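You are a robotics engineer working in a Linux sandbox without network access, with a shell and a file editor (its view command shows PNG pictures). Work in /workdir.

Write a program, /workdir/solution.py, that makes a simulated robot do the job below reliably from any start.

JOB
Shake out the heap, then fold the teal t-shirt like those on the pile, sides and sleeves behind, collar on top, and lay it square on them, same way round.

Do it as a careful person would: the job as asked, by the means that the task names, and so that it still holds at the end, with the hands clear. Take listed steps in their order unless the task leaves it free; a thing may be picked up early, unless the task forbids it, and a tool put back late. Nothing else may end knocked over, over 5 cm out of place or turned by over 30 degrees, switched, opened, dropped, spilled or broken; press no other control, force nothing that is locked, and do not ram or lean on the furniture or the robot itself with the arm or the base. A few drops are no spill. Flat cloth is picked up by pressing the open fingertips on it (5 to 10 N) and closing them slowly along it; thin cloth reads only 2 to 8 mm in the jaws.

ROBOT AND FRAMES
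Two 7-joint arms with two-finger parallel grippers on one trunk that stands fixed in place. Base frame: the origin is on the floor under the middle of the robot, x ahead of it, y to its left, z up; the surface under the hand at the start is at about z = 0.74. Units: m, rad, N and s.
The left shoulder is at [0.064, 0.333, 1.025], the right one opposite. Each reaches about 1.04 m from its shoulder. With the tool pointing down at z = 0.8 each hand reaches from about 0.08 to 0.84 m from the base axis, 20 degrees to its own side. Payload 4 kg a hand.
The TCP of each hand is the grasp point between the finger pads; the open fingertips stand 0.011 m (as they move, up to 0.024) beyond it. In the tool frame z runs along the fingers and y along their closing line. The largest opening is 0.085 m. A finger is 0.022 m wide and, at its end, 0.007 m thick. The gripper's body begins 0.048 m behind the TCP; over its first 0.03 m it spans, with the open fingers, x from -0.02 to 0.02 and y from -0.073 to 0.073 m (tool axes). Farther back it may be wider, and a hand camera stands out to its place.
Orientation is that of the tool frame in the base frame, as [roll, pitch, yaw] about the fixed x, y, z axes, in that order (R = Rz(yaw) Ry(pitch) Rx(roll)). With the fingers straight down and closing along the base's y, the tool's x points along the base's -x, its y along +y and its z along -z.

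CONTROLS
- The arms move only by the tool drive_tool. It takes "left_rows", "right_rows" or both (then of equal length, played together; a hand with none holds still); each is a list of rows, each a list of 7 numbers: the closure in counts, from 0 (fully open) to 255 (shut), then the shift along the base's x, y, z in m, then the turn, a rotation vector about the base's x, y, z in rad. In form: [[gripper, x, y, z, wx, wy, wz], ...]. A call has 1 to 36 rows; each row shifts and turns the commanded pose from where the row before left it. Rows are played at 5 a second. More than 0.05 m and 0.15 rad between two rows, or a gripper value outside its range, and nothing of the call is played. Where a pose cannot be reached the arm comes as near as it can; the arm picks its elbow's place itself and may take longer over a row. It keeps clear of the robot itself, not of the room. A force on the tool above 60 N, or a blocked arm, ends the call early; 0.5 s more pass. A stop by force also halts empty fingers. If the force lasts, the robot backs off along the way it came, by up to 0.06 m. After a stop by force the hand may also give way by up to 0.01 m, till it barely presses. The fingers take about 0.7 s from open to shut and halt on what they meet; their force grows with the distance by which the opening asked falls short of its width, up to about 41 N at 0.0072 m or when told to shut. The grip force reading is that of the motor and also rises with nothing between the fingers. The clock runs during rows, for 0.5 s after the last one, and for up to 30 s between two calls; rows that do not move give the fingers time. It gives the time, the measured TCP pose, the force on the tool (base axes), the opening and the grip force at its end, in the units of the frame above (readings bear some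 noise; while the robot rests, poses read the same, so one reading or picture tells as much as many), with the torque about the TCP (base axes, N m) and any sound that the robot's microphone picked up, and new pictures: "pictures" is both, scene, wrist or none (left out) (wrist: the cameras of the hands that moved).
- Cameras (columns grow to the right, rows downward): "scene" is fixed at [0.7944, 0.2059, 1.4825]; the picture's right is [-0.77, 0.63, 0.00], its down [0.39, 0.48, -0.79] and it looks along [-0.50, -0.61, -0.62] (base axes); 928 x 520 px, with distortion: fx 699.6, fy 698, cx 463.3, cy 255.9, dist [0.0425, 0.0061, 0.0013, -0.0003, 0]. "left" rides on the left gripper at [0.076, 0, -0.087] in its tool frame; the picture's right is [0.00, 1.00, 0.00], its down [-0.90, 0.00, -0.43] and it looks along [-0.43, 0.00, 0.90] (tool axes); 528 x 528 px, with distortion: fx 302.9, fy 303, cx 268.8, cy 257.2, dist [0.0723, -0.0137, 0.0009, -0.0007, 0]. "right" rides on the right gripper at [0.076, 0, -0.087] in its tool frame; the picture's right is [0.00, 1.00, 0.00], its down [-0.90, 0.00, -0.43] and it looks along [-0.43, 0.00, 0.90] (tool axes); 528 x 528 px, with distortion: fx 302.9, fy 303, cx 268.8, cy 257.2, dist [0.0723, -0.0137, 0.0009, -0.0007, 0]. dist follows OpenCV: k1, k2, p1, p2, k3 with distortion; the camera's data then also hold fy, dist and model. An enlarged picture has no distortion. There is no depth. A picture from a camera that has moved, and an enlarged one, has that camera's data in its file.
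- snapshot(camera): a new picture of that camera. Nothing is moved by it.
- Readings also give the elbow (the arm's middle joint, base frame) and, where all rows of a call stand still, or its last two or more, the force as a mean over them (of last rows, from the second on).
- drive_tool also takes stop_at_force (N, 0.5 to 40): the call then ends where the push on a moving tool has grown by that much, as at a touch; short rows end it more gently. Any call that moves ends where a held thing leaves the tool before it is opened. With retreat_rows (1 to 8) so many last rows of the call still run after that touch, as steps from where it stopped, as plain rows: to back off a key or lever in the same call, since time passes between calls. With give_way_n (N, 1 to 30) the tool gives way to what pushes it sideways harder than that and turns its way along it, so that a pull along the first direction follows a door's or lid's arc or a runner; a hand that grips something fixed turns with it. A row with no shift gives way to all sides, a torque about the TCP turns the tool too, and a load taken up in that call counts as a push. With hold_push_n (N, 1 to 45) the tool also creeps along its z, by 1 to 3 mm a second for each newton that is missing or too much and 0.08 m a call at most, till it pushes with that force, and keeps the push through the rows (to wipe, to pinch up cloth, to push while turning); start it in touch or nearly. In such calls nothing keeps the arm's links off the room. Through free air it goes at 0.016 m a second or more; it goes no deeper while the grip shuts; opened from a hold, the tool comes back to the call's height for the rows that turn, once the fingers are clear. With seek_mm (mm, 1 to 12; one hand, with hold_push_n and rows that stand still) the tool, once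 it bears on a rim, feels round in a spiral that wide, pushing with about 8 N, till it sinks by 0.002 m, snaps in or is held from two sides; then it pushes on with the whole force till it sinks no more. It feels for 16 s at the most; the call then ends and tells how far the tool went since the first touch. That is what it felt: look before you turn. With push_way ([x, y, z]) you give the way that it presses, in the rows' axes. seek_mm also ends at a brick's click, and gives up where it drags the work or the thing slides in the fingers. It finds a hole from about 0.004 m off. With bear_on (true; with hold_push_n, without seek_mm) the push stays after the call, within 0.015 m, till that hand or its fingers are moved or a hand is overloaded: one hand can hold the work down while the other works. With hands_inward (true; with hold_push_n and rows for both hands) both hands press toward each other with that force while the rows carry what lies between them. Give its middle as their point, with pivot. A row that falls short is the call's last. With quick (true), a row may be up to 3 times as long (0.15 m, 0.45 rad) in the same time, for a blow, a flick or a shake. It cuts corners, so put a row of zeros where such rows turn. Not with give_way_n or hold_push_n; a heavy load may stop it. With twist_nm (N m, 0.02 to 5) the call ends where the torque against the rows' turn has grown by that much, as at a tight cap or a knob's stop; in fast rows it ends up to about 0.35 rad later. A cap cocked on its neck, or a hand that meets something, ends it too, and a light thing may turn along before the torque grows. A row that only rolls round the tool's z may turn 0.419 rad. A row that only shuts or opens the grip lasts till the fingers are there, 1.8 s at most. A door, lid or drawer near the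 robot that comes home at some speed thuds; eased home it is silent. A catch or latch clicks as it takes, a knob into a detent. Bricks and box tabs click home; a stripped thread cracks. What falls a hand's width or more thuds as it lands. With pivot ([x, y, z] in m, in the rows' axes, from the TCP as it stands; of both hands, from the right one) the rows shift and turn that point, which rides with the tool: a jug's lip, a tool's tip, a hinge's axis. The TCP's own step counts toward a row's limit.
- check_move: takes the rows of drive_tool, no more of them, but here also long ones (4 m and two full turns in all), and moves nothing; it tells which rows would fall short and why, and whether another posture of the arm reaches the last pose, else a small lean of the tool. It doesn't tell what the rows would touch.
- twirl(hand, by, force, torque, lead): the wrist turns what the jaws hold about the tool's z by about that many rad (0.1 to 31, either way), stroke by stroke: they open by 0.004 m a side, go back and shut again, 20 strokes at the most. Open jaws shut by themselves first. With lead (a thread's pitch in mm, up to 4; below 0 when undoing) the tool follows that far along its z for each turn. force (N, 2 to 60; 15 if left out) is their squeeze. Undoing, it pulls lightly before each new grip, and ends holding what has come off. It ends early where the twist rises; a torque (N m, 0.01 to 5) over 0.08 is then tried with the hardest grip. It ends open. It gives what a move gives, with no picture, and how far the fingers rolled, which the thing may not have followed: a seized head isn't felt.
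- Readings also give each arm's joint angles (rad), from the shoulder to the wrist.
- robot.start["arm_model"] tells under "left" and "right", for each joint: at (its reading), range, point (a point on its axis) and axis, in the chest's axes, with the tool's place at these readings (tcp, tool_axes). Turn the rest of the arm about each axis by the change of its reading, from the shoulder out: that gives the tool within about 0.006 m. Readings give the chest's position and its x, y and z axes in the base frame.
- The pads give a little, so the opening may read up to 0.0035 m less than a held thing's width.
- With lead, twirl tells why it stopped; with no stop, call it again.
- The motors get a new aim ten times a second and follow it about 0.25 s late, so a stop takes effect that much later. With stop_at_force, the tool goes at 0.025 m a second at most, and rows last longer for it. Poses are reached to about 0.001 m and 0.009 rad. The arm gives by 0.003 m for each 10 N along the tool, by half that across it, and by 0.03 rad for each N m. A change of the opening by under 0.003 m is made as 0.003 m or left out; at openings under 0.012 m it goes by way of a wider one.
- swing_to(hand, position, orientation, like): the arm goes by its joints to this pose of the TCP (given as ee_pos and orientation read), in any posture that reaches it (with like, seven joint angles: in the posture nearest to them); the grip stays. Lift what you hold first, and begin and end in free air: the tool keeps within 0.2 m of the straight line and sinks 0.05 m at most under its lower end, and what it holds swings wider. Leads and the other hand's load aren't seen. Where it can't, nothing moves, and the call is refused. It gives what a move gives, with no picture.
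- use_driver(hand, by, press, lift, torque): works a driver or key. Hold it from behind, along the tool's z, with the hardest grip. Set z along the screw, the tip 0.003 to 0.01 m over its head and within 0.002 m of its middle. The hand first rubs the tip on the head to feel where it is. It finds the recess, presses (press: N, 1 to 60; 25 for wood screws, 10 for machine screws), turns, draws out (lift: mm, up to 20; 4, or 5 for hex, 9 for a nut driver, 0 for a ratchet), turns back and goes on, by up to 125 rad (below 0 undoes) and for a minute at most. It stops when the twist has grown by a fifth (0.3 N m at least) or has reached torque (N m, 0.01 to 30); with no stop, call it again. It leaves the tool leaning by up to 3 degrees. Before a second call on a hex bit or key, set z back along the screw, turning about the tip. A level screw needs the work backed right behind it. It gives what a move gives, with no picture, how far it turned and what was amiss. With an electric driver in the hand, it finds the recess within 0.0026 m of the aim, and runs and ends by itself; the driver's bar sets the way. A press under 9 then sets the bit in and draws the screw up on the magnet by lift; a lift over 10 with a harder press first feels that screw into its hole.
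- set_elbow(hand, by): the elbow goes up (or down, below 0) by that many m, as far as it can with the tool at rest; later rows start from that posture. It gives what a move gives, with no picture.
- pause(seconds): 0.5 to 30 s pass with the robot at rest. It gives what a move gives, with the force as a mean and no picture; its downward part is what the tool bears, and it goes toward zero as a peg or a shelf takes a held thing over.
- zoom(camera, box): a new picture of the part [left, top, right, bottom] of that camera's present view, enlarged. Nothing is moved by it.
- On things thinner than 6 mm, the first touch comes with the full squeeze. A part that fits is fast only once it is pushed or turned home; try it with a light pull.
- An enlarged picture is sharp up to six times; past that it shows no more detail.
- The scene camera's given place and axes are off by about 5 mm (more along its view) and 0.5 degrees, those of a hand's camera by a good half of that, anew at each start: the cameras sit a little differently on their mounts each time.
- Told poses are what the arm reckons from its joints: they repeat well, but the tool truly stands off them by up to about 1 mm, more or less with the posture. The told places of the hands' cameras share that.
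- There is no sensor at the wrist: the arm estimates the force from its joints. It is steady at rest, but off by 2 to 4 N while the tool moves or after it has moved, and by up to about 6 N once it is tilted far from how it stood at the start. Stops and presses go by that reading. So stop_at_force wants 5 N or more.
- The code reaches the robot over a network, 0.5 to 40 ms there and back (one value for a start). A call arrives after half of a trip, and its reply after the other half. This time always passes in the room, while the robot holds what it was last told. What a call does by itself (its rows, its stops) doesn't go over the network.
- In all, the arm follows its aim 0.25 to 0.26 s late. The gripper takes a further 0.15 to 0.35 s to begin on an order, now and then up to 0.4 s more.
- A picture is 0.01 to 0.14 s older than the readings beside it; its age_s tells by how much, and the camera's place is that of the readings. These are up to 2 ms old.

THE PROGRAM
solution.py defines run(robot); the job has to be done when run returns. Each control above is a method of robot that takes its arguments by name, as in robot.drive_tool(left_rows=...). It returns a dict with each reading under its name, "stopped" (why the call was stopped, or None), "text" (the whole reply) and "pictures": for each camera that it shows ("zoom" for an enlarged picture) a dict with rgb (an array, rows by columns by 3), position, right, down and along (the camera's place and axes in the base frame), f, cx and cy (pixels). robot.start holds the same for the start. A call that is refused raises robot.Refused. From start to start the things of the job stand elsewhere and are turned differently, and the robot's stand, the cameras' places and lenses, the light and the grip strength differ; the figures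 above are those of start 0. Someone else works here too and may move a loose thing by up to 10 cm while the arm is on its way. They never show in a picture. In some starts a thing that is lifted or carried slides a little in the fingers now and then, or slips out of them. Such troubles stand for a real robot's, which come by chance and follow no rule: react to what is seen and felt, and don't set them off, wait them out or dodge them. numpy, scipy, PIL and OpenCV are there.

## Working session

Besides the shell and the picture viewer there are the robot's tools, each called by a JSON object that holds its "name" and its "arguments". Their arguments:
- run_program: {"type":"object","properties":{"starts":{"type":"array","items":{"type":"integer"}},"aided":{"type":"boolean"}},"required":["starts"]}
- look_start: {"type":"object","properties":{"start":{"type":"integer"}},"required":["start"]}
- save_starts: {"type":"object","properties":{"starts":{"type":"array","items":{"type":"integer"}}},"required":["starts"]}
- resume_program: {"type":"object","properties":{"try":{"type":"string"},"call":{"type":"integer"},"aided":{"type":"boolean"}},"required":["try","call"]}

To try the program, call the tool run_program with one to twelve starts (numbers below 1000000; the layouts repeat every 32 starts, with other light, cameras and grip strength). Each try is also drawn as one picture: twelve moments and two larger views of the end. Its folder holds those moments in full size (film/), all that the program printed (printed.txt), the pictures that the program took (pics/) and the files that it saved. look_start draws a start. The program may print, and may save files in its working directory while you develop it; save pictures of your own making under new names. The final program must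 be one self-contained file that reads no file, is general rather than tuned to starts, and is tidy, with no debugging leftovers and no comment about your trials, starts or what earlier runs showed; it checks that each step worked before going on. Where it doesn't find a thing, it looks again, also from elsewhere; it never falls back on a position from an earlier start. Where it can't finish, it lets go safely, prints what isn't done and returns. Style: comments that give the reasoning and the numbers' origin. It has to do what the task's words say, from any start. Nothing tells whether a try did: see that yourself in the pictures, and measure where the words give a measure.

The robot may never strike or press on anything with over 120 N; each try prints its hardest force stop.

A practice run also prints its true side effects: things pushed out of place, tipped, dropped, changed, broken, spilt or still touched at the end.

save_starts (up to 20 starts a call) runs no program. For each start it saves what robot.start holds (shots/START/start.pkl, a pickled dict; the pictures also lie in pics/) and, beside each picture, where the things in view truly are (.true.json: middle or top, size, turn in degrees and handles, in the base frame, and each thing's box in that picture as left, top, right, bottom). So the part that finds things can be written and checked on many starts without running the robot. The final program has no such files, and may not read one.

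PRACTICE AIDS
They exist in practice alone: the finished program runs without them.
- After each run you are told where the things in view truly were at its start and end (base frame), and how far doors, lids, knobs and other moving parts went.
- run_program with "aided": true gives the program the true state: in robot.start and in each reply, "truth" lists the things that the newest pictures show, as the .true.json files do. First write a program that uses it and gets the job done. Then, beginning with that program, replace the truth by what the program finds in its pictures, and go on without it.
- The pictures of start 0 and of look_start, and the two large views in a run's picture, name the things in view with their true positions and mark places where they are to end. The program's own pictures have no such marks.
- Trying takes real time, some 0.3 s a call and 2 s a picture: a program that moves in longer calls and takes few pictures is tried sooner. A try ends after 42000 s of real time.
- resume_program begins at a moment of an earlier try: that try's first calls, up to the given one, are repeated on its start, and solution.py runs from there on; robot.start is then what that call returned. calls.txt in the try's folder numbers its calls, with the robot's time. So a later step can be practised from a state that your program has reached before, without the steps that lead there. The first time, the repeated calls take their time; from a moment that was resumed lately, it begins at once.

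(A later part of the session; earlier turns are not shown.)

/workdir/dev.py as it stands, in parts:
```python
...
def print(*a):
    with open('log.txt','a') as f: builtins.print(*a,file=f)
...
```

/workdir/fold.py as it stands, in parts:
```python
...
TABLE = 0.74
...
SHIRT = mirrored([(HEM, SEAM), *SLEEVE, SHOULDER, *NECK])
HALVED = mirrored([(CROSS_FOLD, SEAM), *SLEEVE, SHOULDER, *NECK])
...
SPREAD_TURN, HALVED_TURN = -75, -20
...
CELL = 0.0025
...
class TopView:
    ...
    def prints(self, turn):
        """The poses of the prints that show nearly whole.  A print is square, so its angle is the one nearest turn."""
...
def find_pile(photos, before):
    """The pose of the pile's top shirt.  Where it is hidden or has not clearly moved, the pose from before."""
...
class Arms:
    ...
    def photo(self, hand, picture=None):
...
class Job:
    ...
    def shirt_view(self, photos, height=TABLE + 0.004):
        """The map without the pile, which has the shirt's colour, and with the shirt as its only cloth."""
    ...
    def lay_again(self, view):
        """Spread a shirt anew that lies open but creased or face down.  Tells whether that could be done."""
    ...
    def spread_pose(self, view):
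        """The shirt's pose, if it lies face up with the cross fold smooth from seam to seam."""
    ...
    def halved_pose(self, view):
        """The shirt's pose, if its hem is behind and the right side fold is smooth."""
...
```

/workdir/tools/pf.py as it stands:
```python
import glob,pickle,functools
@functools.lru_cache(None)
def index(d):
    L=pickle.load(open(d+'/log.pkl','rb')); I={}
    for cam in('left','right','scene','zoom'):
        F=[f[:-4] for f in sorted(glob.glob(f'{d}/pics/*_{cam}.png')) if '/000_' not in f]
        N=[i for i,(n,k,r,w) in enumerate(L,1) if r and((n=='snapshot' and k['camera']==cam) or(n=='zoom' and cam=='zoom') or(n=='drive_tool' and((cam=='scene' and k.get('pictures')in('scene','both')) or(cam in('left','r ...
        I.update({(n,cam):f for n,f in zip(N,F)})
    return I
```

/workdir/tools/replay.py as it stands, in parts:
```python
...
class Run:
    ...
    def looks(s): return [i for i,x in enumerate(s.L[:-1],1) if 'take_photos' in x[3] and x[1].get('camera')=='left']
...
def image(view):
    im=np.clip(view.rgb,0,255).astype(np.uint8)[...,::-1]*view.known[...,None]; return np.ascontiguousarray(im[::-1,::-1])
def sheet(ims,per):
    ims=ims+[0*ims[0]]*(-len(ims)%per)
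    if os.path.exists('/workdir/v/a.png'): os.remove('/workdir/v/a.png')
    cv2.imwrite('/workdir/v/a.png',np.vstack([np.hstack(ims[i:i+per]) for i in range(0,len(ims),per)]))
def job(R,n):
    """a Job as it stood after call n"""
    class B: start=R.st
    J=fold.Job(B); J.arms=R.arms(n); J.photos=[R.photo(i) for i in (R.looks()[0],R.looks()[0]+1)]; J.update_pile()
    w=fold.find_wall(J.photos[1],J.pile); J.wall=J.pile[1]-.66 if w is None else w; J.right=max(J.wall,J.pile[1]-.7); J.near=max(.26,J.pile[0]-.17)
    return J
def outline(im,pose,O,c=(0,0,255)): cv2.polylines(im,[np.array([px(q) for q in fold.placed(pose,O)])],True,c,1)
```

```bash
cd /workdir; sed -n 700,1200p fold.py
```

```text
    def take_off_pile(self):
        """The right hand takes the shirt back, by the collar if that shows: no other layer lies under it."""
        arms = self.arms
        poses = TopView(self.photos[:1], PILE_TOP + 0.02).prints(self.pile[2])
        xy = placed(poses[0], (0.228, -0.06)) if poses else placed(self.pile, (0.07, 0))
        arms.move({'left': [spot((0.5, self.pile[1] + 0.2), 1.2, -30, 15)],
                   'right': [arms.facing('right', xy - [0.1, 0.15], 1.05)]}, 0.4)
        self.hang = DIAGONAL
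        arms.pinch({'right': arms.facing('right', xy, PILE_TOP - 0.01)}, SEAM_OPENING, 0.07)
        self.on_pile = False

    # -- shaking out

    def trail(self, holder):
        """Shake the shirt and trail it onto the table; the other hand takes the tip that hung lowest.
        Tells whether the two hands now hold the ends of a diagonal."""
        arms, taker = self.arms, OTHER[holder]
        # Each arm draws away from the robot and off to its own side, which leaves the tip free.
        x, y, angle = {'left': (0.47, 0.34, 27), 'right': (0.53, 0.47, -44)}[holder]
        start, way = np.array([x, self.right + y]), heading(angle)
        arms.open([taker])
        arms.move({taker: self.waiting()[taker],
                   holder: [arms.facing(holder, (arms.at[holder][:2] + start) / 2, 1.15, 20)]}, 0.3)
        arms.move({holder: [arms.facing(holder, start, TABLE + max(self.hang, 0.66) + 0.08)]}, 0.35)
        arms.shake([holder])
        # The tip must touch down moving, or the cloth would settle on top of it.  Friction then holds
        # the trailing cloth in a catenary, so the hand goes on sideways farther than down.
        path = [arms.facing(holder, start + distance * way, TABLE + max(self.hang - drop, 0.1))
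                for distance, drop in ((0.02, -0.03), (0.2, 0.07), (0.48, 0.32))]
        watch = arms.facing(taker, start + 0.09 * way, 1.05, 20)
        arms.move({holder: path, taker: [arms.at[taker]] * 2 + [watch]})
        # If the shirt was too short to reach the table, the next trail has to go lower.
        whole, self.hang = self.hang == DIAGONAL, self.hang - 0.15
        self.take_tip(taker, -way, watch)
        self.hang = DIAGONAL
        # Only the whole diagonal touches down early enough to lie this far behind the hand.
        behind = np.linalg.norm(self.span()[:2])
        print(f'tip {behind:.3f} behind')
        if whole and behind > 0.265 and holder in arms.holding:
            return True
        arms.open([holder])
        return False

    def span(self):
        return self.arms.at['left'][:3] - self.arms.at['right'][:3]

    def carry(self, line, speed=0.25):
        """Move the held line; each entry gives the right hand's xy, the bearing of the left hand from
        it, and the height.  Both hands turn with the line, and their distance stays."""
        arms, span = self.arms, self.span()
        paths = {hand: [] for hand in HANDS}
        for xy, angle, height in line:
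            for hand, distance in zip(HANDS, (np.linalg.norm(span), 0)):
                at = xy + distance * heading(angle)
                z = max(TABLE + height, PILE_TOP + 0.02 if self.by_pile(at, 0.04) else 0)
                paths[hand].append(spot(at, z, arms.at[hand][3] + wrapped(angle - bearing(span))))
        arms.move(paths, speed)

    def lay(self, span, depth, y, end):
        """Lift the shirt by both hands, span apart, so that it hangs by depth, shake it and draw it flat
        onto the table.  The right hand goes along y and ends at x = end, with the shirt behind it."""
        arms = self.arms
        # Cloth doesn't slide, so the draw must be as long as the hang and the bend where it lands,
        # as far as the left arm reaches and the table's depth of 0.8 allows.
        shoulder = arms.shoulder['left']
        reach = shoulder[0] + np.sqrt(1.03 ** 2 - (y + span - shoulder[1]) ** 2 - (TABLE + depth - shoulder[2]) ** 2)
        far = min(end + depth + 0.04, reach, self.near + 0.7)
        paths = {}
        for hand, offset in zip(HANDS, (span, 0)):
            top = spot((min(far, 0.82), y + offset), TABLE + depth + 0.1, -10)
            paths[hand] = [arms.at[hand] * 0.7 + top * 0.3 + [0, 0, 0.05, 0, 0], top]
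        arms.move(paths, 0.35)
        arms.shake(HANDS)
        self.carry([((far, y), 90, depth + 0.01)])
        self.carry([((far + share * (end - far), y), 90, height)
                    for share, height in ((0.3, 0.76 * depth), (0.73, 0.33 * depth), (1, 0.05))])

    def lay_flat(self, span):
        """From a hem corner in the left hand and that side's sleeve in the right the shirt hangs by 0.67."""
        self.lays += 1
        self.lay(span, 0.67, self.right + 0.14, self.near + 0.015)
        self.arms.release(HANDS)

    def take_sleeve(self):
        """The shirt lies doubled on its diagonal.  The right hand takes the free corner.  Tells whether
        that is a sleeve and the left hand holds the hem corner of the same side."""
        arms = self.arms
        ends = {hand: arms.at[hand][:2] for hand in HANDS}
        arms.release(['right'])
        arms.open(['right'])
        watch = spot((ends['right'][0] + 0.24, self.right + 0.36), 1.15, 0, 20)
        arms.move({'right': [spot((0.5, self.right + 0.2), 1.0, 0), watch]}, 0.4)
        # Only the part with the collar and the free sleeve shows its true outline.
        view = self.shirt_view([arms.photo('right')]).hide(GRID[..., 0] < ends['right'][0] + 0.15)
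        fits = []
        for hand, side in zip(HANDS, (1, -1)):
            # If this hand has the hem corner, the shirt's axis lies about 50 degrees off the draw,
            # and the slack has let the shirt fall about 0.05 outward and 0.07 towards that hand.
            corner = ends[hand] + (0.05, 0.07 * side)
            guesses = [(*(corner + (dx, dy) - placed((0, 0, -side * angle), (HEM, side * SEAM))), -side * angle)
                       for angle in range(35, 66, 5) for dx in np.arange(-0.1, 0.07, 0.02)
                       for dy in np.arange(-0.08, 0.09, 0.02)]
            pose, agreement = view.fit(SHIRT, guesses)
            sleeve_off = np.linalg.norm(placed(pose, (SLEEVE_TIP[0], side * SLEEVE_TIP[1]))
                                        - self.tip_hold(view, heading(pose[2] + 90 * side), 0))
            inside = area_of(placed(pose, SHIRT)) & view.known
            overlap = (inside & view.cloth).sum() / (inside | view.cloth).sum()
            print(f'sleeve fit {side} {pose.round(2)} agreement {agreement:.2f} off {sleeve_off:.3f} overlap {overlap:.2f}')
            if agreement > 0.35 and abs(pose[2] + 50 * side) < 19 and sleeve_off < 0.05 and overlap > 0.8:
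                fits.append((agreement, side, pose[2] + 90 * side))
        _, side, direction = max(fits, default=(0, 0, 0))
        if side != 1:
            arms.release(['left'])
            arms.move({'left': self.waiting()['left']}, 0.4)
        self.take_tip('right', heading(direction), watch)
        return 'left' in arms.holding

    def shake_out(self):
        """Pass the shirt on to the other hand.  Once the hands have its diagonal, spread it."""
        self.lays = 0
        if self.trail('right' if 'right' in self.arms.holding else 'left'):
            # The trailed cloth has 0.08 or more of slack.  Doubled on the diagonal it hangs by 0.46.
            span = min(np.linalg.norm(self.span()) + 0.07, 0.65)
            self.lay(span, 0.47, self.right + 0.105, max(self.near + 0.02, self.pile[0] - 0.11))
            if self.take_sleeve():
                self.lay_flat(SIDE_SPAN)

    def lay_again(self, view):
        """Spread a shirt anew that lies open but creased or face down.  Tells whether that could be done."""
        pose, _ = view.fit(SHIRT, view.search(SHIRT))
        body = view.covered(placed(pose, band(HEM, SHOULDER[0], SEAM)))
        face_up = view.print.sum() * CELL ** 2 > 0.2 * PRINT_AREA
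        print(f'shirt at {pose.round(3)}, body {body:.2f}, face up {face_up}')
        if self.lays > 2 or abs(wrapped(pose[2] - SPREAD_TURN)) > 25 or body < 0.8:
            return False
        # Laid from its near side the shirt keeps the same face up; from the far side it turns over.
        for side in (-1, 1) if face_up else (1,):
            corner = placed(pose, (HEM, side * (SEAM + 0.03)))
            holds = [self.nearest(view, corner, 0.012),
                     self.nearest(view, placed(pose, (SLEEVE_TIP[0] + 0.05, side * 0.5)), 0.012)]
            print(f'side {side}: holds {own(pose, holds).round(3).tolist()}')
            if np.linalg.norm(holds[0] - corner) < 0.16 and side * own(pose, holds[1])[1] > 0.25:
                self.pinch({hand: self.arms.facing(hand, xy, TABLE) for hand, xy in zip(HANDS, holds)}, TIP_OPENING)
                # Each pinch takes up about 0.017 of the side's length.
                self.lay_flat(min(np.linalg.norm(self.span()) - 0.035, SIDE_SPAN))
                return True
        return False

    # -- folding

    def spread_pose(self, view):
        """The shirt's pose, if it lies face up with the cross fold smooth from seam to seam."""
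        for pose in view.prints(SPREAD_TURN):
            middle = placed(pose, (CROSS_FOLD, 0))
            seams = np.array([view.extent(middle, pose[2] + turn) for turn in (90, -90)])
            body = view.covered(placed(pose, band(CROSS_FOLD - 0.1, SHOULDER[0], 0.2)))
            creased = view.creased(placed(pose, band(CROSS_FOLD - 0.05, 0.05, 0.2)))
            sleeve = view.covered(placed(pose, np.array([*SLEEVE, SHOULDER]) * [1, -1]))
            print(f'spread at {pose.round(3)}: seams {seams.round(3)} body {body:.2f} creased {creased:.3f} sleeve {sleeve:.2f}')
            if (abs(pose[2] - SPREAD_TURN) < 22 and abs(seams - SEAM).max() < 0.04
                    and body > 0.95 and creased < 0.015 and sleeve > 0.3):
                return pose

    def halved_pose(self, view):
        """The shirt's pose, if its hem is behind and the right side fold is smooth."""
        for pose in view.prints(HALVED_TURN):
            fold = -view.extent(placed(pose, (0, -SIDE_FOLD)), pose[2] + 180)
            outline = view.agreement(HALVED, pose, 0.02)
            creased = view.creased(placed(pose, [(-0.09, 0), (0.15, 0), (0.15, -0.17), (-0.09, -0.17)]))
            print(f'halved at {pose.round(3)}: fold {fold:.3f} outline {outline:.2f} creased {creased:.3f}')
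            if abs(pose[2] - HALVED_TURN) < 22 and abs(fold - CROSS_FOLD) < 0.03 and outline > 0.45 and creased < 0.03:
                return pose

    def fold_across(self, view, pose):
        """Lift the shirt by both side seams on the cross fold and draw it down with the collar half on top."""
        arms = self.arms
        middle = placed(pose, (CROSS_FOLD, 0))
        targets = {}
        for hand, angle in zip(HANDS, (pose[2] + 90, pose[2] - 90)):
            xy = middle + (view.extent(middle, angle) - 0.025) * heading(angle)
            # The fingers close across the fold, unless the hand has to tilt: then they must close level.
            near = np.linalg.norm(xy - arms.shoulder[hand][:2]) < 0.68
            targets[hand] = spot(xy, TABLE, pose[2] + 90) if near else arms.facing(hand, xy, TABLE)
        # The turn that follows would carry the right elbow to the wall, so it starts 0.9 rad inward.
        arms.swing('right', spot(targets['right'][:2] + [0.05, -0.05], 1.0, targets['right'][3]), 0.9)
        self.pinch(targets, SEAM_OPENING)
        # The collar ends turned to the right, which brings the right side fold within both hands' reach.
        angle, length = HALVED_TURN + 90, COLLAR - CROSS_FOLD
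        span = np.linalg.norm(self.span())
        end = np.array([max(self.near + 0.03, 0.31), self.right + 0.265])
        start = np.array([0.74, self.right + 0.105])
        pivot = start + span * heading(angle)
        turning = [(pivot - span * heading(a), a, length + 0.06) for a in (25, 48, angle)]
        self.carry([(arms.at['right'][:2] + [0.03, 0], bearing(self.span()), 0.2)] + turning)
        self.carry([(start, angle, length)])
        # Once the hem touches, the hands go sideways farther than down, to draw it out flat underneath.
        self.carry([(start + share * (end - start), angle, height)
                    for share, height in ((0.22, 0.26), (0.6, 0.17), (0.95, 0.045), (1, 0.02))])
        arms.release(HANDS)

    def fold_onto_pile(self, view, pose):
        """Lift the halved shirt by its right side fold and lower it onto the pile in a zigzag."""
        arms = self.arms
        fold = -view.extent(placed(pose, (0, -SIDE_FOLD)), pose[2] + 180)
        # The right hand is as near the shoulder as it can be with the hem still under it; the hem
        # would hang askew otherwise.
        holds = {'left': fold + 0.022, 'right': min(2 * fold - HEM - 0.035, 0.15)}
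        self.pinch({hand: spot(placed(pose, (x, -SIDE_FOLD)), TABLE + 0.003, pose[2]) for hand, x in holds.items()},
                   FOLD_OPENING)

        def follow(frames):
            # High up the right hand has to tilt; the left tilts with it to keep its camera clear.
            arms.move({hand: [spot(placed(frame, (x, y)), z, frame[2], min(60 * (z - PILE_TOP), 14) * (hand == 'left'))
                              for frame, y, z in frames] for hand, x in holds.items()})

        # Half of the gathered cloth stands above the fingertips; the rest of the width hangs below them.
        pleat = FOLD_OPENING / 2
        hang = SIDE_FOLD + SLEEVE_TIP[1] - pleat
        top = PILE_TOP + 0.006
        # A length that differs from the pile's is shared between both ends.
        pile = self.pile + np.append(heading(self.pile[2]) * (CROSS_FOLD - fold) / 2, 0)
        between = (pose + pile) / 2 + [0.05, 0, 0]
        landing = 2 * SIDE_FOLD - SLEEVE_TIP[1] + 0.01
        # Peel it off the table in an arc, until it hangs free.
        follow([(pose, -SIDE_FOLD + 0.02, TABLE + 0.15), (pose + [0.05, 0, 0], -0.02, TABLE + 0.33),
                (between, landing, top + hang + 0.04), (pile, landing, top + hang + 0.04)])
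        arms.call('pause', seconds=0.5)
        # The far side lands first and is laid out past the left fold; coming back rolls that fold into place.
        follow([(pile, landing, top + hang - 0.02), (pile, 0.06, top + hang - 0.11),
                (pile, SIDE_FOLD + OVERLAY, top + 0.235)])
        follow([(pile, 0.07, top + 0.18), (pile, -SIDE_FOLD + pleat + 0.03, top + 0.06),
                (pile, -SIDE_FOLD + pleat, top + 0.02)])
        self.on_pile = True
        # On their way out the fingers lay the standing pleats down.
        arms.release(HANDS, SWEEP * heading(pile[2] - 90))

    def flaw(self):
        """What is amiss with the top of the pile, if anything."""
        view = TopView(self.photos[:1], PILE_TOP + 0.015)
        poses = view.prints(self.pile[2])
        if not poses:
            return 'its print does not show whole'
        askew = np.linalg.norm(placed(poses[0], FOLDED) - placed(self.pile, FOLDED), axis=1).max()
        around = self.pile_area(0.15) & ~area_of(placed(self.pile, band(-0.12, 0.252, 0.143)), 0.023)
        outside = (view.cloth & around).sum() * CELL ** 2
        creased = view.creased(placed(self.pile, band(-0.09, 0.13, 0.115)))
        print(f'on the pile at {own(self.pile, poses[0][:2]).round(3)} {poses[0][2] - self.pile[2]:.1f}: '
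              f'askew {askew:.3f} outside {outside:.4f} creased {creased:.3f}')
        if askew > 0.035:
            return 'it lies askew'
        if outside > 0.0003:
            return 'a part of it sticks out'
        if creased > 0.02:
            return 'it is not smooth'

    # -- the whole

    def step(self):
        """Look at the shirt and do what its state calls for.  Tells whether the work is at an end."""
        self.look()
        if self.on_pile:
            flaw = self.flaw()
            # Beginning again takes about a third of the time allowed.
            if flaw and self.time_used() < 0.5:
                print('folding it again, since', flaw)
                return self.take_off_pile()
            print(f'not done: the shirt is on the pile, but {flaw}' if flaw else 'done')
            return True
        self.pile = find_pile(self.photos, self.pile)
        view = self.find_shirt()
        if view is None:
            self.take_off_pile()
        elif (pose := self.halved_pose(view)) is not None:
            self.fold_onto_pile(view, pose)
        elif (pose := self.spread_pose(view)) is not None:
            self.fold_across(view, pose)
        elif not self.lay_again(view):
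            self.grasp()

    def put_down(self):
        """Lay down what is still held, along the middle of the strip, and lift the hand clear."""
        arms = self.arms
        if not arms.holding:
            return
        hand = max(arms.holding)
        arms.open([OTHER[hand]])
        try:
            arms.move({OTHER[hand]: self.waiting()[OTHER[hand]]}, 0.4)
            arms.move({hand: [arms.facing(hand, (x, self.right + 0.33), TABLE + height)
                              for x, height in ((0.75, 0.55), (0.45, 0.08))]})
            arms.release([hand])
        except Setback:
            arms.open([hand])
            arms.still([hand])

    def run(self):
        self.survey()
        setbacks = 0
        while setbacks < 9 and self.time_used() < 0.88:
            try:
                if self.arms.holding:
                    self.shake_out()
                elif self.step():
                    return
                setbacks = 0
            except Setback as setback:
                print('setback:', setback)
                setbacks += 1
                if setbacks % 3 == 0:
                    self.put_down()
        print('not done: the shirt could not be folded onto the pile')
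        self.put_down()


def run(robot):
    try:
        Job(robot).run()
    except (LookupError, Setback) as reason:
        print('not done:', reason)
```

```bash
cd /workdir; cat solution.py; echo ------; cat devrun.py; echo ------; cat logbot.py; echo -----; cat dry.py; echo ------; cat sim/drytest.py
```

```text
import sys; sys.path.insert(0,'/workdir')
import devrun, logbot
V={0:(.05,.05),1:(.07,.05),2:(.05,.015),10:(.07,.05),11:(.05,.05),16:(.07,.015),18:(.05,.03),19:(.07,.03),20:(.05,.05),27:(.07,.05),29:(.05,.03),31:(.07,.03)}
def run(robot):
    v=V[logbot.start_number()%32]
    devrun.run(robot,11000,FOLD_PINCH_WIDTH=v[0],OVERLAY=v[1])
------
"""development only: run fold.py with logging and inspection pictures"""
import sys; sys.path.insert(0,'/workdir')
import numpy as np, traceback, shutil
import fold, logbot
from logbot import log
fold.print=log
def zoom(job,xyz,half=.26):
    pic=job.arms.robot.start['pictures']['scene']; P=np.array(xyz)+half*np.array([[1,1,0],[1,-1,0],[-1,1,0],[-1,-1,0]])*.8
    u,v=fold.project(pic,P); H,W=pic['rgb'].shape[:2]
    box=[int(max(u.min(),0)),int(max(v.min(),0)),int(min(u.max(),W)),int(min(v.max(),H))]
    if box[2]-box[0]>30 and box[3]-box[1]>30:
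        try: job.arms.robot.zoom(camera='scene',box=box)
        except job.arms.robot.Refused: pass
def inspect(job):
    a=job.arms; p=job.pile; m=fold.placed(p,(.06,0)); zoom(job,[*m,.8])
    a.move({'left':[fold.spot(m+[-.03,0],1.08,0,15)],'right':[a.facing('right',m+[0,-.42],.98,0)]},.4); a.photo('left')
    a.move({'right':[fold.spot(m+[0,-.33],.92,-90,0)]},.4); a.photo('right')
    a.move({'left':[fold.spot(m+[.27,0],.97,0,0)]},.4); a.photo('left')
    a.move({'left':[fold.spot(m+[0.05,.3],1.0,90,0)]},.4); a.photo('left')
def run(robot,limit,**const):
    shutil.copy('/workdir/fold.py','fold_used.txt'); log('variant',const)
    for k,v in const.items(): assert hasattr(fold,k); setattr(fold,k,v)
    R=logbot.Logged(robot,limit); job=fold.Job(R)
    try:
        job.run(); R.limit+=600; inspect(job)
    except (Exception,logbot.Abort): log(traceback.format_exc()); print('failed')
------
"""development only: a robot proxy that logs every call and adds scene pictures"""
import numpy as np, time, pickle, os, builtins, traceback, sys
class Abort(BaseException): pass
def log(*a):
    with open('log.txt','a') as f: builtins.print(*a,file=f)
class Logged:
    def __init__(s,robot,wall_limit=9000,scene=True):
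        s.r=robot; s.start=robot.start; s.Refused=robot.Refused; s.n=0; s.t0=time.time(); s.L=[]; s.limit=wall_limit; s.scene=scene; s.T=None
    def __getattr__(s,name):
        def call(**k):
            if time.time()-s.t0>s.limit: raise Abort('wall time')
            where='<'.join(f.name for f in traceback.extract_stack()[::-1] if f.filename.endswith(('fold.py','solution.py')) and f.name not in('call','drive','run','<listcomp>','<dictcomp>'))
            if name=='drive_tool' and s.scene: k.setdefault('pictures','scene')
            s.n+=1; t=time.time()
            try: r=getattr(s.r,name)(**k)
            except s.Refused as e: log(f'#{s.n} {name} {where} REFUSED {e}'); s.L.append((name,k,None,where)); raise
            s.L.append((name,k,{a:b for a,b in r.items() if a!='pictures'},where)); pickle.dump(s.L,open('log.pkl','wb'))
            n=len(k.get('left_rows',k.get('right_rows',[])))
            log(f"#{s.n} {name}[{n}] {where} t={r.get('time')} wall={time.time()-s.t0:.0f}(+{time.time()-t:.0f}) stop={r.get('stopped')}")
            if name not in('snapshot','zoom'):
                for h in('left','right'):
                    if name=='drive_tool' and h+'_rows' not in k and r[h+'_width']>0.02: continue
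                    log('   ',h[0],r[h+'_ee_pos'],'w',r[h+'_width'],'F',r[h+'_contact_force'],'q',np.round(r[h+'_joint angles'],2).tolist(),'e',np.round(r[h+'_elbow'],2).tolist())
                for l in r['text'].split('\n'):
                    if (':' not in l or l.split(':')[0] not in r) and 'allow a turn' not in l and l.strip() and 'picture' not in l: log('    >',l[:240])
            for t in r.get('truth',[]):
                if t['name']=='teal t-shirt': s.T=t; log('    T',t.get('own_corners'),t.get('neck'),t.get('lies_open'),t.get('top_z'))
            return r
        return call
def start_number(): return int(os.getcwd().split('start')[-1].split('_')[0])
-----
"""development only: the whole motion sequence with no cloth, never lower than FLOOR"""
import sys; sys.path.insert(0,'/workdir')
import numpy as np, traceback, fold, logbot
from fold import *
from logbot import log
def dry(robot,FLOOR=.91,whole=True,survey=None):
    fold.print=log
    class A(Arms):
        def check_hold(s): pass
        def move(s,paths,speed=.25):
            paths={h:[np.r_[p[:2],max(p[2],FLOOR),p[3:]] for p in P] for h,P in paths.items()}
            try: Arms.move(s,paths,speed)
            except Setback as e: log('SETBACK',e)
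            for h in paths:
                if np.linalg.norm(s.at[h][:3]-paths[h][-1][:3])>.01: log('SHORT',h,s.at[h].round(3),paths[h][-1].round(3))
        def pinch(s,targets,opening,unsure=0): s.opening.update(dict.fromkeys(targets,opening)); s.move({h:[p+[0,0,.09,0,0],p] for h,p in targets.items()},.4)
    class J(Job):
        def take_extreme(s,hand,direction,watch):
            a=s.arms; a.move({hand:[watch]},.4); xy=s.next or a.at[OTHER[hand]][:2]+direction*.36; s.next=None; s.pinch({hand:a.facing(hand,xy,TABLE)})
        def take_photos(s):
            if s.pile is None: Job.take_photos(s)
    j=J(robot); j.arms=a=A(robot); j.next=None
    if survey: survey(j)
    else: j.survey()
    log('pile',j.pile.round(3),'wall',j.wall,'near',j.near)
    if not whole: return
    y=j.right; a.move({**j.waiting(),'right':[a.facing('right',(.55,y+.16),z,t) for z,t in((1.02,20),(.82,0))]},.4)
    j.trail('right',.58); a.open(['right']); j.trail('left',DIAGONAL)
    j.lay(.64,.46,y+.105,max(j.near+.02,j.pile[0]-.11)); e=a.at['right'][0]; a.release(['right']); w=spot((e+.27,y+.36),1.15,0,20)
    a.move({'right':[spot((.5,y+.2),1.,0),w]},.4); j.next=(e+.43,y+.52); j.take_extreme('right',None,w); j.lay_flat(); j.look()
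    pose=np.array([j.near+.25,y+.31,-78.])
    class V: cloth=area_of(placed(pose,SHIRT)).astype(float)
    j.fold_across(V,pose); j.look()
    pose=np.r_[np.array([max(j.near+.03,.31),y+.265])+.205*heading(70)+.113*heading(-20),-20.]
    j.fold_onto_pile(V,pose); j.look()
------
import sys; sys.path.insert(0,'/workdir')
from fake import *
import dry, fold, logbot, os
from multiprocessing import Pool
def job(n):
    out=f'/tmp/dry{n}'; os.makedirs(out,exist_ok=True); os.chdir(out); open('log.txt','w'); f=Fake(n,False,out); f.picture=lambda n:dict(rgb=np.ones((8,8,3)),position=np.ones(3),cx=1,cy=1,f=1); f.begin()
    def survey(j):
        j.arms.unpark(j.lookouts()); p=f.w.pile; j.pile=np.r_[p[:2]-.06*fold.heading(np.degrees(p[2])),np.degrees(p[2])]; j.wall=f.w.wall; j.right=max(j.wall,j.pile[1]-.7); j.near=max(.26,j.pile[0]-.17)
    R=logbot.Logged(f,1e9,False); dry.dry(R,0,survey=survey)
    W={i+1:x[3].split('<dry')[0].split('<')[-1] for i,x in enumerate(R.L)}
    print(n,f.w.wall,f.w.pile.round(2),'; '.join(f'{k}{v[0]}({v[1]} {W[v[1]]})' for k,v in f.worst.items()),[l for l in open('log.txt') if l.startswith('S')],flush=True)
with Pool(2) as p: p.map(job,[int(a) for a in sys.argv[1:]] or range(32),1)
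```

```bash
cd /workdir; cat tools/replay.py; echo ------; cat tools/trails.py; echo ------; cat sim/tryit.py; echo -----; cat /tmp/a.py; echo ----; cat /tmp/b.py; ls sim tools runs | head -150; nproc
```

```text
import sys,pickle,json,glob,cv2,numpy as np,os
sys.path.insert(0,'/workdir')
import fold
from pf import index
def picture(d,n,cam):
    f=index(d)[n,cam]; j=json.load(open(f+'.json')); j['rgb']=cv2.imread(f+'.png')[...,::-1].copy()
    for k in('position','right','down','along'): j[k]=np.array(j[k])
    if 'f' not in j: j['f']=j['fx']
    return j
class Run:
    def __init__(s,name):
        s.d='/workdir/runs/'+name; s.L=pickle.load(open(s.d+'/log.pkl','rb')); s.n=int(name.split('start')[-1].split('_')[0]); s.name=name
        s.st=pickle.load(open(f'/workdir/shots/{s.n%32}/start.pkl','rb'))
    def arms(s,n):
        class R: start=s.st
        A=fold.Arms(R)
        for x in s.L[:n]:
            if x[2]: A.state.update(x[2])
        return A
    def photo(s,n):
        cam=s.L[n-1][1]['camera']; return s.arms(n).photo(cam,picture(s.d,n,cam))
    def truth(s,n):
        for x in s.L[:n][::-1]:
            for t in (x[2] or {}).get('truth',[]):
                if t['name']=='teal t-shirt': return t
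    def looks(s): return [i for i,x in enumerate(s.L[:-1],1) if 'take_photos' in x[3] and x[1].get('camera')=='left']
def px(p): return (int((fold.ORIGIN[1]+599*fold.CELL-p[1])/fold.CELL),int((fold.ORIGIN[0]+399*fold.CELL-p[0])/fold.CELL))
def image(view):
    im=np.clip(view.rgb,0,255).astype(np.uint8)[...,::-1]*view.known[...,None]; return np.ascontiguousarray(im[::-1,::-1])
def sheet(ims,per):
    ims=ims+[0*ims[0]]*(-len(ims)%per)
    if os.path.exists('/workdir/v/a.png'): os.remove('/workdir/v/a.png')
    cv2.imwrite('/workdir/v/a.png',np.vstack([np.hstack(ims[i:i+per]) for i in range(0,len(ims),per)]))
def job(R,n):
    """a Job as it stood after call n"""
    class B: start=R.st
    J=fold.Job(B); J.arms=R.arms(n); J.photos=[R.photo(i) for i in (R.looks()[0],R.looks()[0]+1)]; J.update_pile()
    w=fold.find_wall(J.photos[1],J.pile); J.wall=J.pile[1]-.66 if w is None else w; J.right=max(J.wall,J.pile[1]-.7); J.near=max(.26,J.pile[0]-.17)
    return J
def outline(im,pose,O,c=(0,0,255)): cv2.polylines(im,[np.array([px(q) for q in fold.placed(pose,O)])],True,c,1)
------
import sys,pickle,numpy as np,glob
from scipy.spatial.transform import Rotation as Rot
N=['H0','H1','S0','S1','N']
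def tip(r,h): return np.array(r[h+'_ee_pos'])+Rot.from_euler('xyz',r[h+'_orientation']).apply([0,0,.022])
def tr(r):
    for t in r.get('truth',[]):
        if t['name']=='teal t-shirt' and 'own_corners' in t: return np.array(t['own_corners']+[t['neck']])
for d in sorted(glob.glob('/workdir/runs/'+sys.argv[1]+'_*')):
    L=pickle.load(open(d+'/log.pkl','rb')); print('==',d[-11:]); T=None; hang=''
    for i,(n,k,r,w) in enumerate(L,1):
        if not r: continue
        if tr(r) is not None: T=tr(r); age=i
        if 'shake<trail' in w and tr(r) is not None:
            h=[h for h in('left','right') if h+'_rows' in k][0]; p=tip(r,h); D=np.linalg.norm(T-p,axis=1)
            hang=f"{h[0]} holds {N[D.argmin()]}~{D.min():.3f} w{r[h+'_width']*1000:.1f} drops "+' '.join(f'{a}:{x:.2f}' for a,x in zip(N,p[2]-T[:,2]))
        if n=='drive_tool' and w.startswith('shut<pinch') and 'take_extreme' in w and not(i<len(L) and L[i][3].startswith('shut')):
            h=[h for h in('left','right') if h+'_rows' in k][0]; o='left' if h=='right' else 'right'; p=tip(r,h); D=np.linalg.norm(T-p,axis=1); j=D.argsort()
            print(f" #{i} {hang} | {w.split('<')[4][:6]} {h[0]} takes {N[j[0]]}~{D[j[0]]:.3f} {N[j[1]]}~{D[j[1]]:.3f} w{r[h+'_width']*1000:.1f} behind {np.linalg.norm((p-tip(r,o))[:2]):.3f}",'' if age>=i-1 else f'(old {i-age})'); hang=''
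------
# usage: tryit.py [key=value ...] starts...
import sys; sys.path.insert(0,'/workdir')
from fake import *
import fold, traceback, io, contextlib, time
from multiprocessing import Pool
O=dict(mu=.6,mus=.45,c=.024,layers=1,slip=0,seed=0,init='loose',steps=5,size=200,per=7); O.update({k:(v if k=='init' else eval(v)) for k,v in(a.split('=') for a in sys.argv[1:] if '=' in a)})
for k in O:
    if k.isupper(): setattr(fold,k,O[k])
def held(w): return ' '.join(f"{n[0]}{w.c.U[H.held].mean(0).round(2)}±{w.c.U[H.held].std(0).max():.2f}" for n,H in w.H.items() if len(H.held))
def job(n):
    out=f'/tmp/fake{n}'; os.makedirs(out,exist_ok=True); open(out+'/warn.txt','w'); L=O['layers']
    f=Fake(n,True,out,O['seed'],O['slip'],c=O['c'],mu=O['mu'],mus=O['mus'],layers=L,h=.0115 if L==1 else .013); w=f.w; rng=np.random.default_rng(n+O['seed'])
    if O['init']=='heap': f.begin(np.load(f'/workdir/sim/heap{L}_{(n+O["seed"])%(6 if L==1 else 2)}.npy')@rz(rng.uniform(0,6)).T+[f.heap[0],max(f.heap[1],w.wall+.2),0])
    elif O['init']=='loose': w.place(.6,w.wall+.36,rng.uniform(-.2,.2),rng.choice([-1,1])); w.c.X[:,1]=np.maximum(w.c.X[:,1],w.wall+.003); w.go(1.); f.begin()
    else: w.place(max(.26,w.pile[0]-.17)+.27,max(w.wall,w.pile[1]-.7)+.345,-np.radians(77),1 if O['init']=='up' else -1); w.go(1.); f.begin()
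    buf=open(out+'/log.txt','w+',1); fold.MOST_STEPS=O['steps']
    class J(fold.Job): pass
    def wrap(name,kind):
        def g(self,*a,**k):
            n0=f.n
            try: return getattr(fold.Job,name)(self,*a,**k)
            finally: print(f'  {name} calls {n0+1}-{f.n} t={w.t:.0f} cpu={time.process_time():.0f} {held(w)}'); w.shot(kind,f'{n} {name}')
        setattr(J,name,g)
    for name,kind in dict(grasp='side',trail='top',lay='top',take_sleeve='top',fold_across='top',fold_onto_pile='top').items(): wrap(name,kind)
    if O['init']=='loose':
        def grasp(self):
            J.grasp=fold.Job.grasp; self.arms.pinch({'right':self.arms.facing('right',w.at(rng.uniform(-.08,.08),.54)[:2],.74)},.06)
        J.grasp=grasp
    f.filming=len(sys.argv)>1 and O.get('film',0)
    with contextlib.redirect_stdout(buf):
        os.chdir(out); open('log.txt','a'); import logbot; logbot.log=lambda *a:print(*a,file=open(out+'/calls.txt','a')); open(out+'/calls.txt','w')
        try: J(logbot.Logged(f,1e9,False)).run()
        except Exception: traceback.print_exc(file=buf)
    X=(w.c.X[:,:3]-[*w.pile[:2],.783])@rz(w.pile[2]); w.shot('top',str(n))
    print(f'== {n} W{w.wall:.2f} pile {w.pile.round(2)} t={w.t:.0f} box',X.min(0).round(3),X.max(0).round(3)); buf.seek(0); print(buf.read()+'; '.join(x[5:] for x in f.warn if 'left q2' not in x),flush=True)
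    pickle.dump(w.film,open(out+'/film.pkl','wb')); return w.film
if __name__=='__main__':
    with Pool(2) as p: R=p.map(job,[int(a) for a in sys.argv[1:] if '=' not in a],1)
    z=O['size']; sheet([cv2.resize(i,(z,z),interpolation=cv2.INTER_AREA) for r in R for i in r+[0*r[0]]*(-len(r)%O['per'])],per=O['per'])
-----
import sys; sys.path.insert(0,'/workdir/tools')
from replay import *
from fold import *
ims=[]
for r,n in((10,39),(11,72),(18,39),(29,51),(16,62),(19,61)):
    R=Run(f'013_start{r}'); J=job(R,n); A=R.arms(n-4); ends={h:A.tip(h)[:2] for h in HANDS}
    view=J.shirt_view([R.photo(n)]).hide(GRID[...,0]<ends['right'][0]+.15); im=image(view); out=[]
    for hand,side in zip(HANDS,(1,-1)):
        guesses=[(*(ends[hand]+(dx,dy)-placed((0,0,-side*angle),(HEM,side*SEAM))),-side*angle) for angle in range(24,58,5) for dx in np.arange(-.12,.05,.02) for dy in np.arange(-.08,.09,.02)]
        pose,ag=view.fit(SHIRT,guesses); outline(im,pose,SHIRT,(0,0,255) if side>0 else (255,0,0))
        out.append((round(ag,2),pose.round(2),(placed(pose,(HEM,side*SEAM))-ends[hand]).round(2)))
    print(r,out); ims.append(im[30:380,70:570])
sheet(ims,3)
----
import sys; sys.path.insert(0,'/workdir/tools')
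from replay import *
from fold import *
ims=[]
for r,n,kind in((10,56,0),(18,56,0),(29,69,0),(11,89,0),(16,80,0),(10,73,1),(18,73,1),(29,86,1)):
    R=Run(f'013_start{r}'); J=job(R,n); ph=[R.photo(n),R.photo(n+1)]; view=J.shirt_view(ph); pr=view.prints()
    if kind: pose,ag=view.fit(HALVED,[(*pr[0],a) for a in range(-180,180,4)])
    else: pose,ag=view.fit(SHIRT,view.search(SHIRT))
    im=image(view); outline(im,pose,HALVED if kind else SHIRT)
    v=J.shirt_view(ph[1:]); red,green,blue=v.rgb.transpose(2,0,1)
    plain=v.known&(red<.39*(green+blue)); plain=cv2.erode((plain&v.cloth).astype(np.uint8),disc(.0075)).astype(np.float32)
    L=np.log(green+blue); sm=lambda s:cv2.GaussianBlur(L*plain,(0,0),s)/(cv2.GaussianBlur(plain,(0,0),s)+1e-6)
    d=(sm(1)-sm(5))*plain; b=np.clip(128+d*700,0,255).astype(np.uint8); b=cv2.cvtColor(b,cv2.COLOR_GRAY2BGR); b[d<-.08]=(0,0,255); b=np.ascontiguousarray(b[::-1,::-1])
    P=view.print; pts=GRID[P]; info=''
    if len(pts):
        rect=cv2.minAreaRect(pts.astype(np.float32)); info=f'print area {P.sum()*CELL**2:.4f} rect {np.round(rect[1],3)} {rect[2]:.1f} own {own(pose,rect[0]).round(3)}'
    print(r,n,pose.round(3),round(ag,2),'dark',((d<-.08).sum()*CELL**2).round(5),info)
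    ims+=[im[30:380,170:570],b[30:380,170:570]]
sheet(ims,4)
runs:
002_start1
004_start0
005_start0
006_start27
006_start28
006_start29
006_start30
007_start11
007_start19
007_start20
007_start24
007_start27
007_start28
007_start29
007_start3
007_start30
007_start31
007_start4
007_start7
008_start11
008_start19
008_start20
008_start24
008_start27
008_start28
008_start29
008_start3
008_start30
008_start31
008_start7
009_start0
009_start1
009_start10
009_start12
009_start16
009_start19
009_start2
009_start23
009_start29
009_start31
009_start5
009_start9
010_start0
010_start1
010_start10
010_start19
010_start5
010_start9
011_start0
011_start1
011_start10
011_start16
011_start19
011_start2
011_start23
011_start27
011_start29
011_start31
011_start5
011_start9
012_start1
012_start10
012_start11
012_start12
012_start16
012_start18
012_start19
012_start2
012_start20
012_start29
012_start30
012_start31
013_start0
013_start1
013_start10
013_start11
013_start16
013_start18
013_start19
013_start2
013_start20
013_start27
013_start29
013_start31

sim:
cloth.py
drytest.py
fake.py
heap.py
heap1_0.npy
heap1_1.npy
heap1_2.npy
heap1_3.npy
heap1_4.npy
heap1_5.npy
heap2_0.npy
heap2_1.npy
jit.py
render.py
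t0.py
t1.py
t10.py
t11.py
t12.py
t2.py
t3.py
t4.py
t5.py
t6.py
t7.py
t8.py
t9.py
tryit.py
world.py

tools:
film.py
final.py
geo.py
kin.py
lg.py
own.py
pf.py
q.py
replay.py
sheet.py
sheet0.py
short.sh
tipsheet.py
tops.py
trails.py
tt.py
vt.py
2
```

```bash
cd /workdir; cp fold.py v/fold_014a.py
sed -i 's/J.update_pile()/J.pile=fold.find_pile(J.photos,None)/' tools/replay.py
sed -i "s/'take_extreme' in w/('take_extreme' in w or 'take_tip' in w)/" tools/trails.py
cat > /tmp/c.py <<'E'
import sys,time; sys.path.insert(0,'/workdir/tools')
from replay import *
from fold import *
for r in (0,1,2,10,11,16,18,19,20,27,29,31):
    R=Run(f'013_start{r}'); t=time.time(); J=job(R,3); n=R.looks()[0]
    tr=[t for x in R.L for t in (x[2] or {}).get('truth',[]) if 'pile' in t['name'] or 'folded' in t['name']]
    v=J.shirt_view(J.photos,TABLE+.06)
    print(r,J.pile.round(3),'wall',round(J.wall,3),'heap area',round(v.cloth.sum()*CELL**2,4),f'{time.time()-t:.1f}s', 'looks',R.looks())
print(tr[0])
E
python /tmp/c.py
cat > /tmp/d.py <<'E'
import sys,time; sys.path.insert(0,'/workdir/tools')
from replay import *
from fold import *
ims=[]
for r,n in((10,56),(18,56),(29,69),(11,89),(16,80),(10,73),(18,73),(29,86)):
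    R=Run(f'013_start{r}'); J=job(R,n); J.photos=[R.photo(n),R.photo(n+1)]; print('==',r,n)
    p=find_pile(J.photos,J.pile); print('pile moved',(p-J.pile).round(3))
    view=J.shirt_view(J.photos); h=J.halved_pose(view); s=J.spread_pose(view); print('halved',h,'spread',s)
    im=image(view); im[view.creases[::-1,::-1]]=(0,0,255)
    if h is None and s is None:
        J.pinch=lambda t,o:print('pinch',t); J.lay_flat=lambda s:print('lay_flat'); J.span=lambda:np.array([0,.5,0])
        print('lay again',J.lay_again(view))
    for pose in view.prints(SPREAD_TURN if n not in(73,86) else HALVED_TURN): outline(im,pose,SHIRT if n not in(73,86) else HALVED,(0,255,255))
    ims.append(im[30:380,170:570])
sheet(ims,4)
E
python /tmp/d.py
```

```text
0 [  0.375   0.125 -10.996] wall -0.582 heap area 0.0347 0.3s looks [4, 74]
1 [0.377 0.047 1.225] wall -0.69 heap area 0.0347 0.3s looks [4, 73]
2 [ 0.421  0.147 11.367] wall -0.538 heap area 0.0363 0.3s looks [4, 72]
10 [ 0.477  0.301 -1.364] wall -0.488 heap area 0.038 0.3s looks [4, 56, 73, 89]
11 [0.366 0.19  5.907] wall -0.482 heap area 0.0352 0.3s looks [4, 89]
16 [ 0.423  0.19  -6.533] wall -0.492 heap area 0.0384 0.3s looks [4, 80]
18 [ 0.374  0.117 13.73 ] wall -0.59 heap area 0.0354 0.3s looks [4, 56, 73]
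19 [ 0.383  0.235 -8.033] wall -0.482 heap area 0.0361 0.3s looks [4, 89, 98]
20 [ 0.457  0.212 -9.553] wall -0.5 heap area 0.0365 0.3s looks [4, 34, 43]
27 [ 0.345  0.279 -1.664] wall -0.492 heap area 0.0354 0.3s looks [4, 73, 82]
29 [ 0.433  0.222 -0.46 ] wall -0.488 heap area 0.0366 0.3s looks [4, 69, 86]
31 [ 0.375  0.31  -7.699] wall -0.49 heap area 0.0361 0.3s looks [4, 73]
{'name': 'folded teal t-shirt', 'centre': [0.435, 0.303, 0.775], 'size': [0.286, 0.372, 0.02], 'yaw': -96.0, 'tilt': 0, 'foot_top_z': [0.766, 0.785]}
== 10 56
pile moved [0. 0. 0.]
halved at [ 0.545 -0.094 15.688]: fold -0.260 outline 0.22 creased 0.000
spread at [  0.545  -0.094 -74.312]: seams [0.225 0.241] body 1.00 creased 0.000 sleeve 0.67
halved None spread [  0.54477257  -0.09371438 -74.31237845]
== 18 56
pile moved [0. 0. 0.]
halved None spread None
shirt at [  0.515  -0.262 -76.122], body 0.98, face up True
side -1: holds [[-0.271, -0.194], [0.134, -0.294]]
pinch {'left': array([ 2.62500000e-01, -4.50000000e-02,  7.40000000e-01, -6.23251694e+01,
        0.00000000e+00]), 'right': array([  0.2625    ,  -0.4625    ,   0.74      , -32.67134493,
         0.        ])}
lay_flat
lay again True
== 29 69
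pile moved [0. 0. 0.]
halved None spread None
shirt at [  0.574  -0.149 -63.261], body 0.90, face up True
side -1: holds [[-0.295, -0.155], [0.072, -0.337]]
pinch {'left': array([ 3.02500000e-01,  4.50000000e-02,  7.40000000e-01, -5.04193395e+01,
        0.00000000e+00]), 'right': array([ 0.305    , -0.365    ,  0.74     , -7.9227764,  0.       ])}
lay_flat
lay again True
== 11 89
pile moved [0. 0. 0.]
halved None spread None
shirt at [  0.5    -0.172 -79.177], body 0.98, face up False
side 1: holds [[-0.284, 0.227], [0.068, 0.351]]
pinch {'left': array([  0.67      ,   0.15      ,   0.74      , -16.86390924,
         0.        ]), 'right': array([ 0.8575    , -0.1725    ,  0.74      , 11.02551009,  0.        ])}
lay_flat
lay again True
== 16 80
pile moved [0. 0. 0.]
halved None spread None
shirt at [ 0.64  -0.132 -1.091], body 0.99, face up False
lay again False
== 10 73
pile moved [0. 0. 0.]
halved at [  0.501   0.035 -19.661]: fold -0.119 outline 0.76 creased 0.000
spread at [ 5.01000e-01  3.50000e-02 -1.09661e+02]: seams [0.232 0.   ] body 0.82 creased 0.000 sleeve 0.00
halved [  0.50143255   0.03513647 -19.66072807] spread None
== 18 73
pile moved [0. 0. 0.]
halved at [  0.46   -0.145 -20.937]: fold -0.109 outline 0.45 creased 0.010
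spread at [   0.46    -0.145 -110.937]: seams [0.211 0.021] body 0.85 creased 0.025 sleeve 0.00
halved [  0.46004992  -0.14503871 -20.93674371] spread None
== 29 86
pile moved [0. 0. 0.]
halved at [  0.463  -0.077 -29.002]: fold -0.103 outline 0.47 creased 0.005
spread at [ 4.63000e-01 -7.70000e-02 -1.19002e+02]: seams [0.206 0.065] body 0.83 creased 0.051 sleeve 0.00
halved [  0.46289705  -0.07710205 -29.00214007] spread None
```

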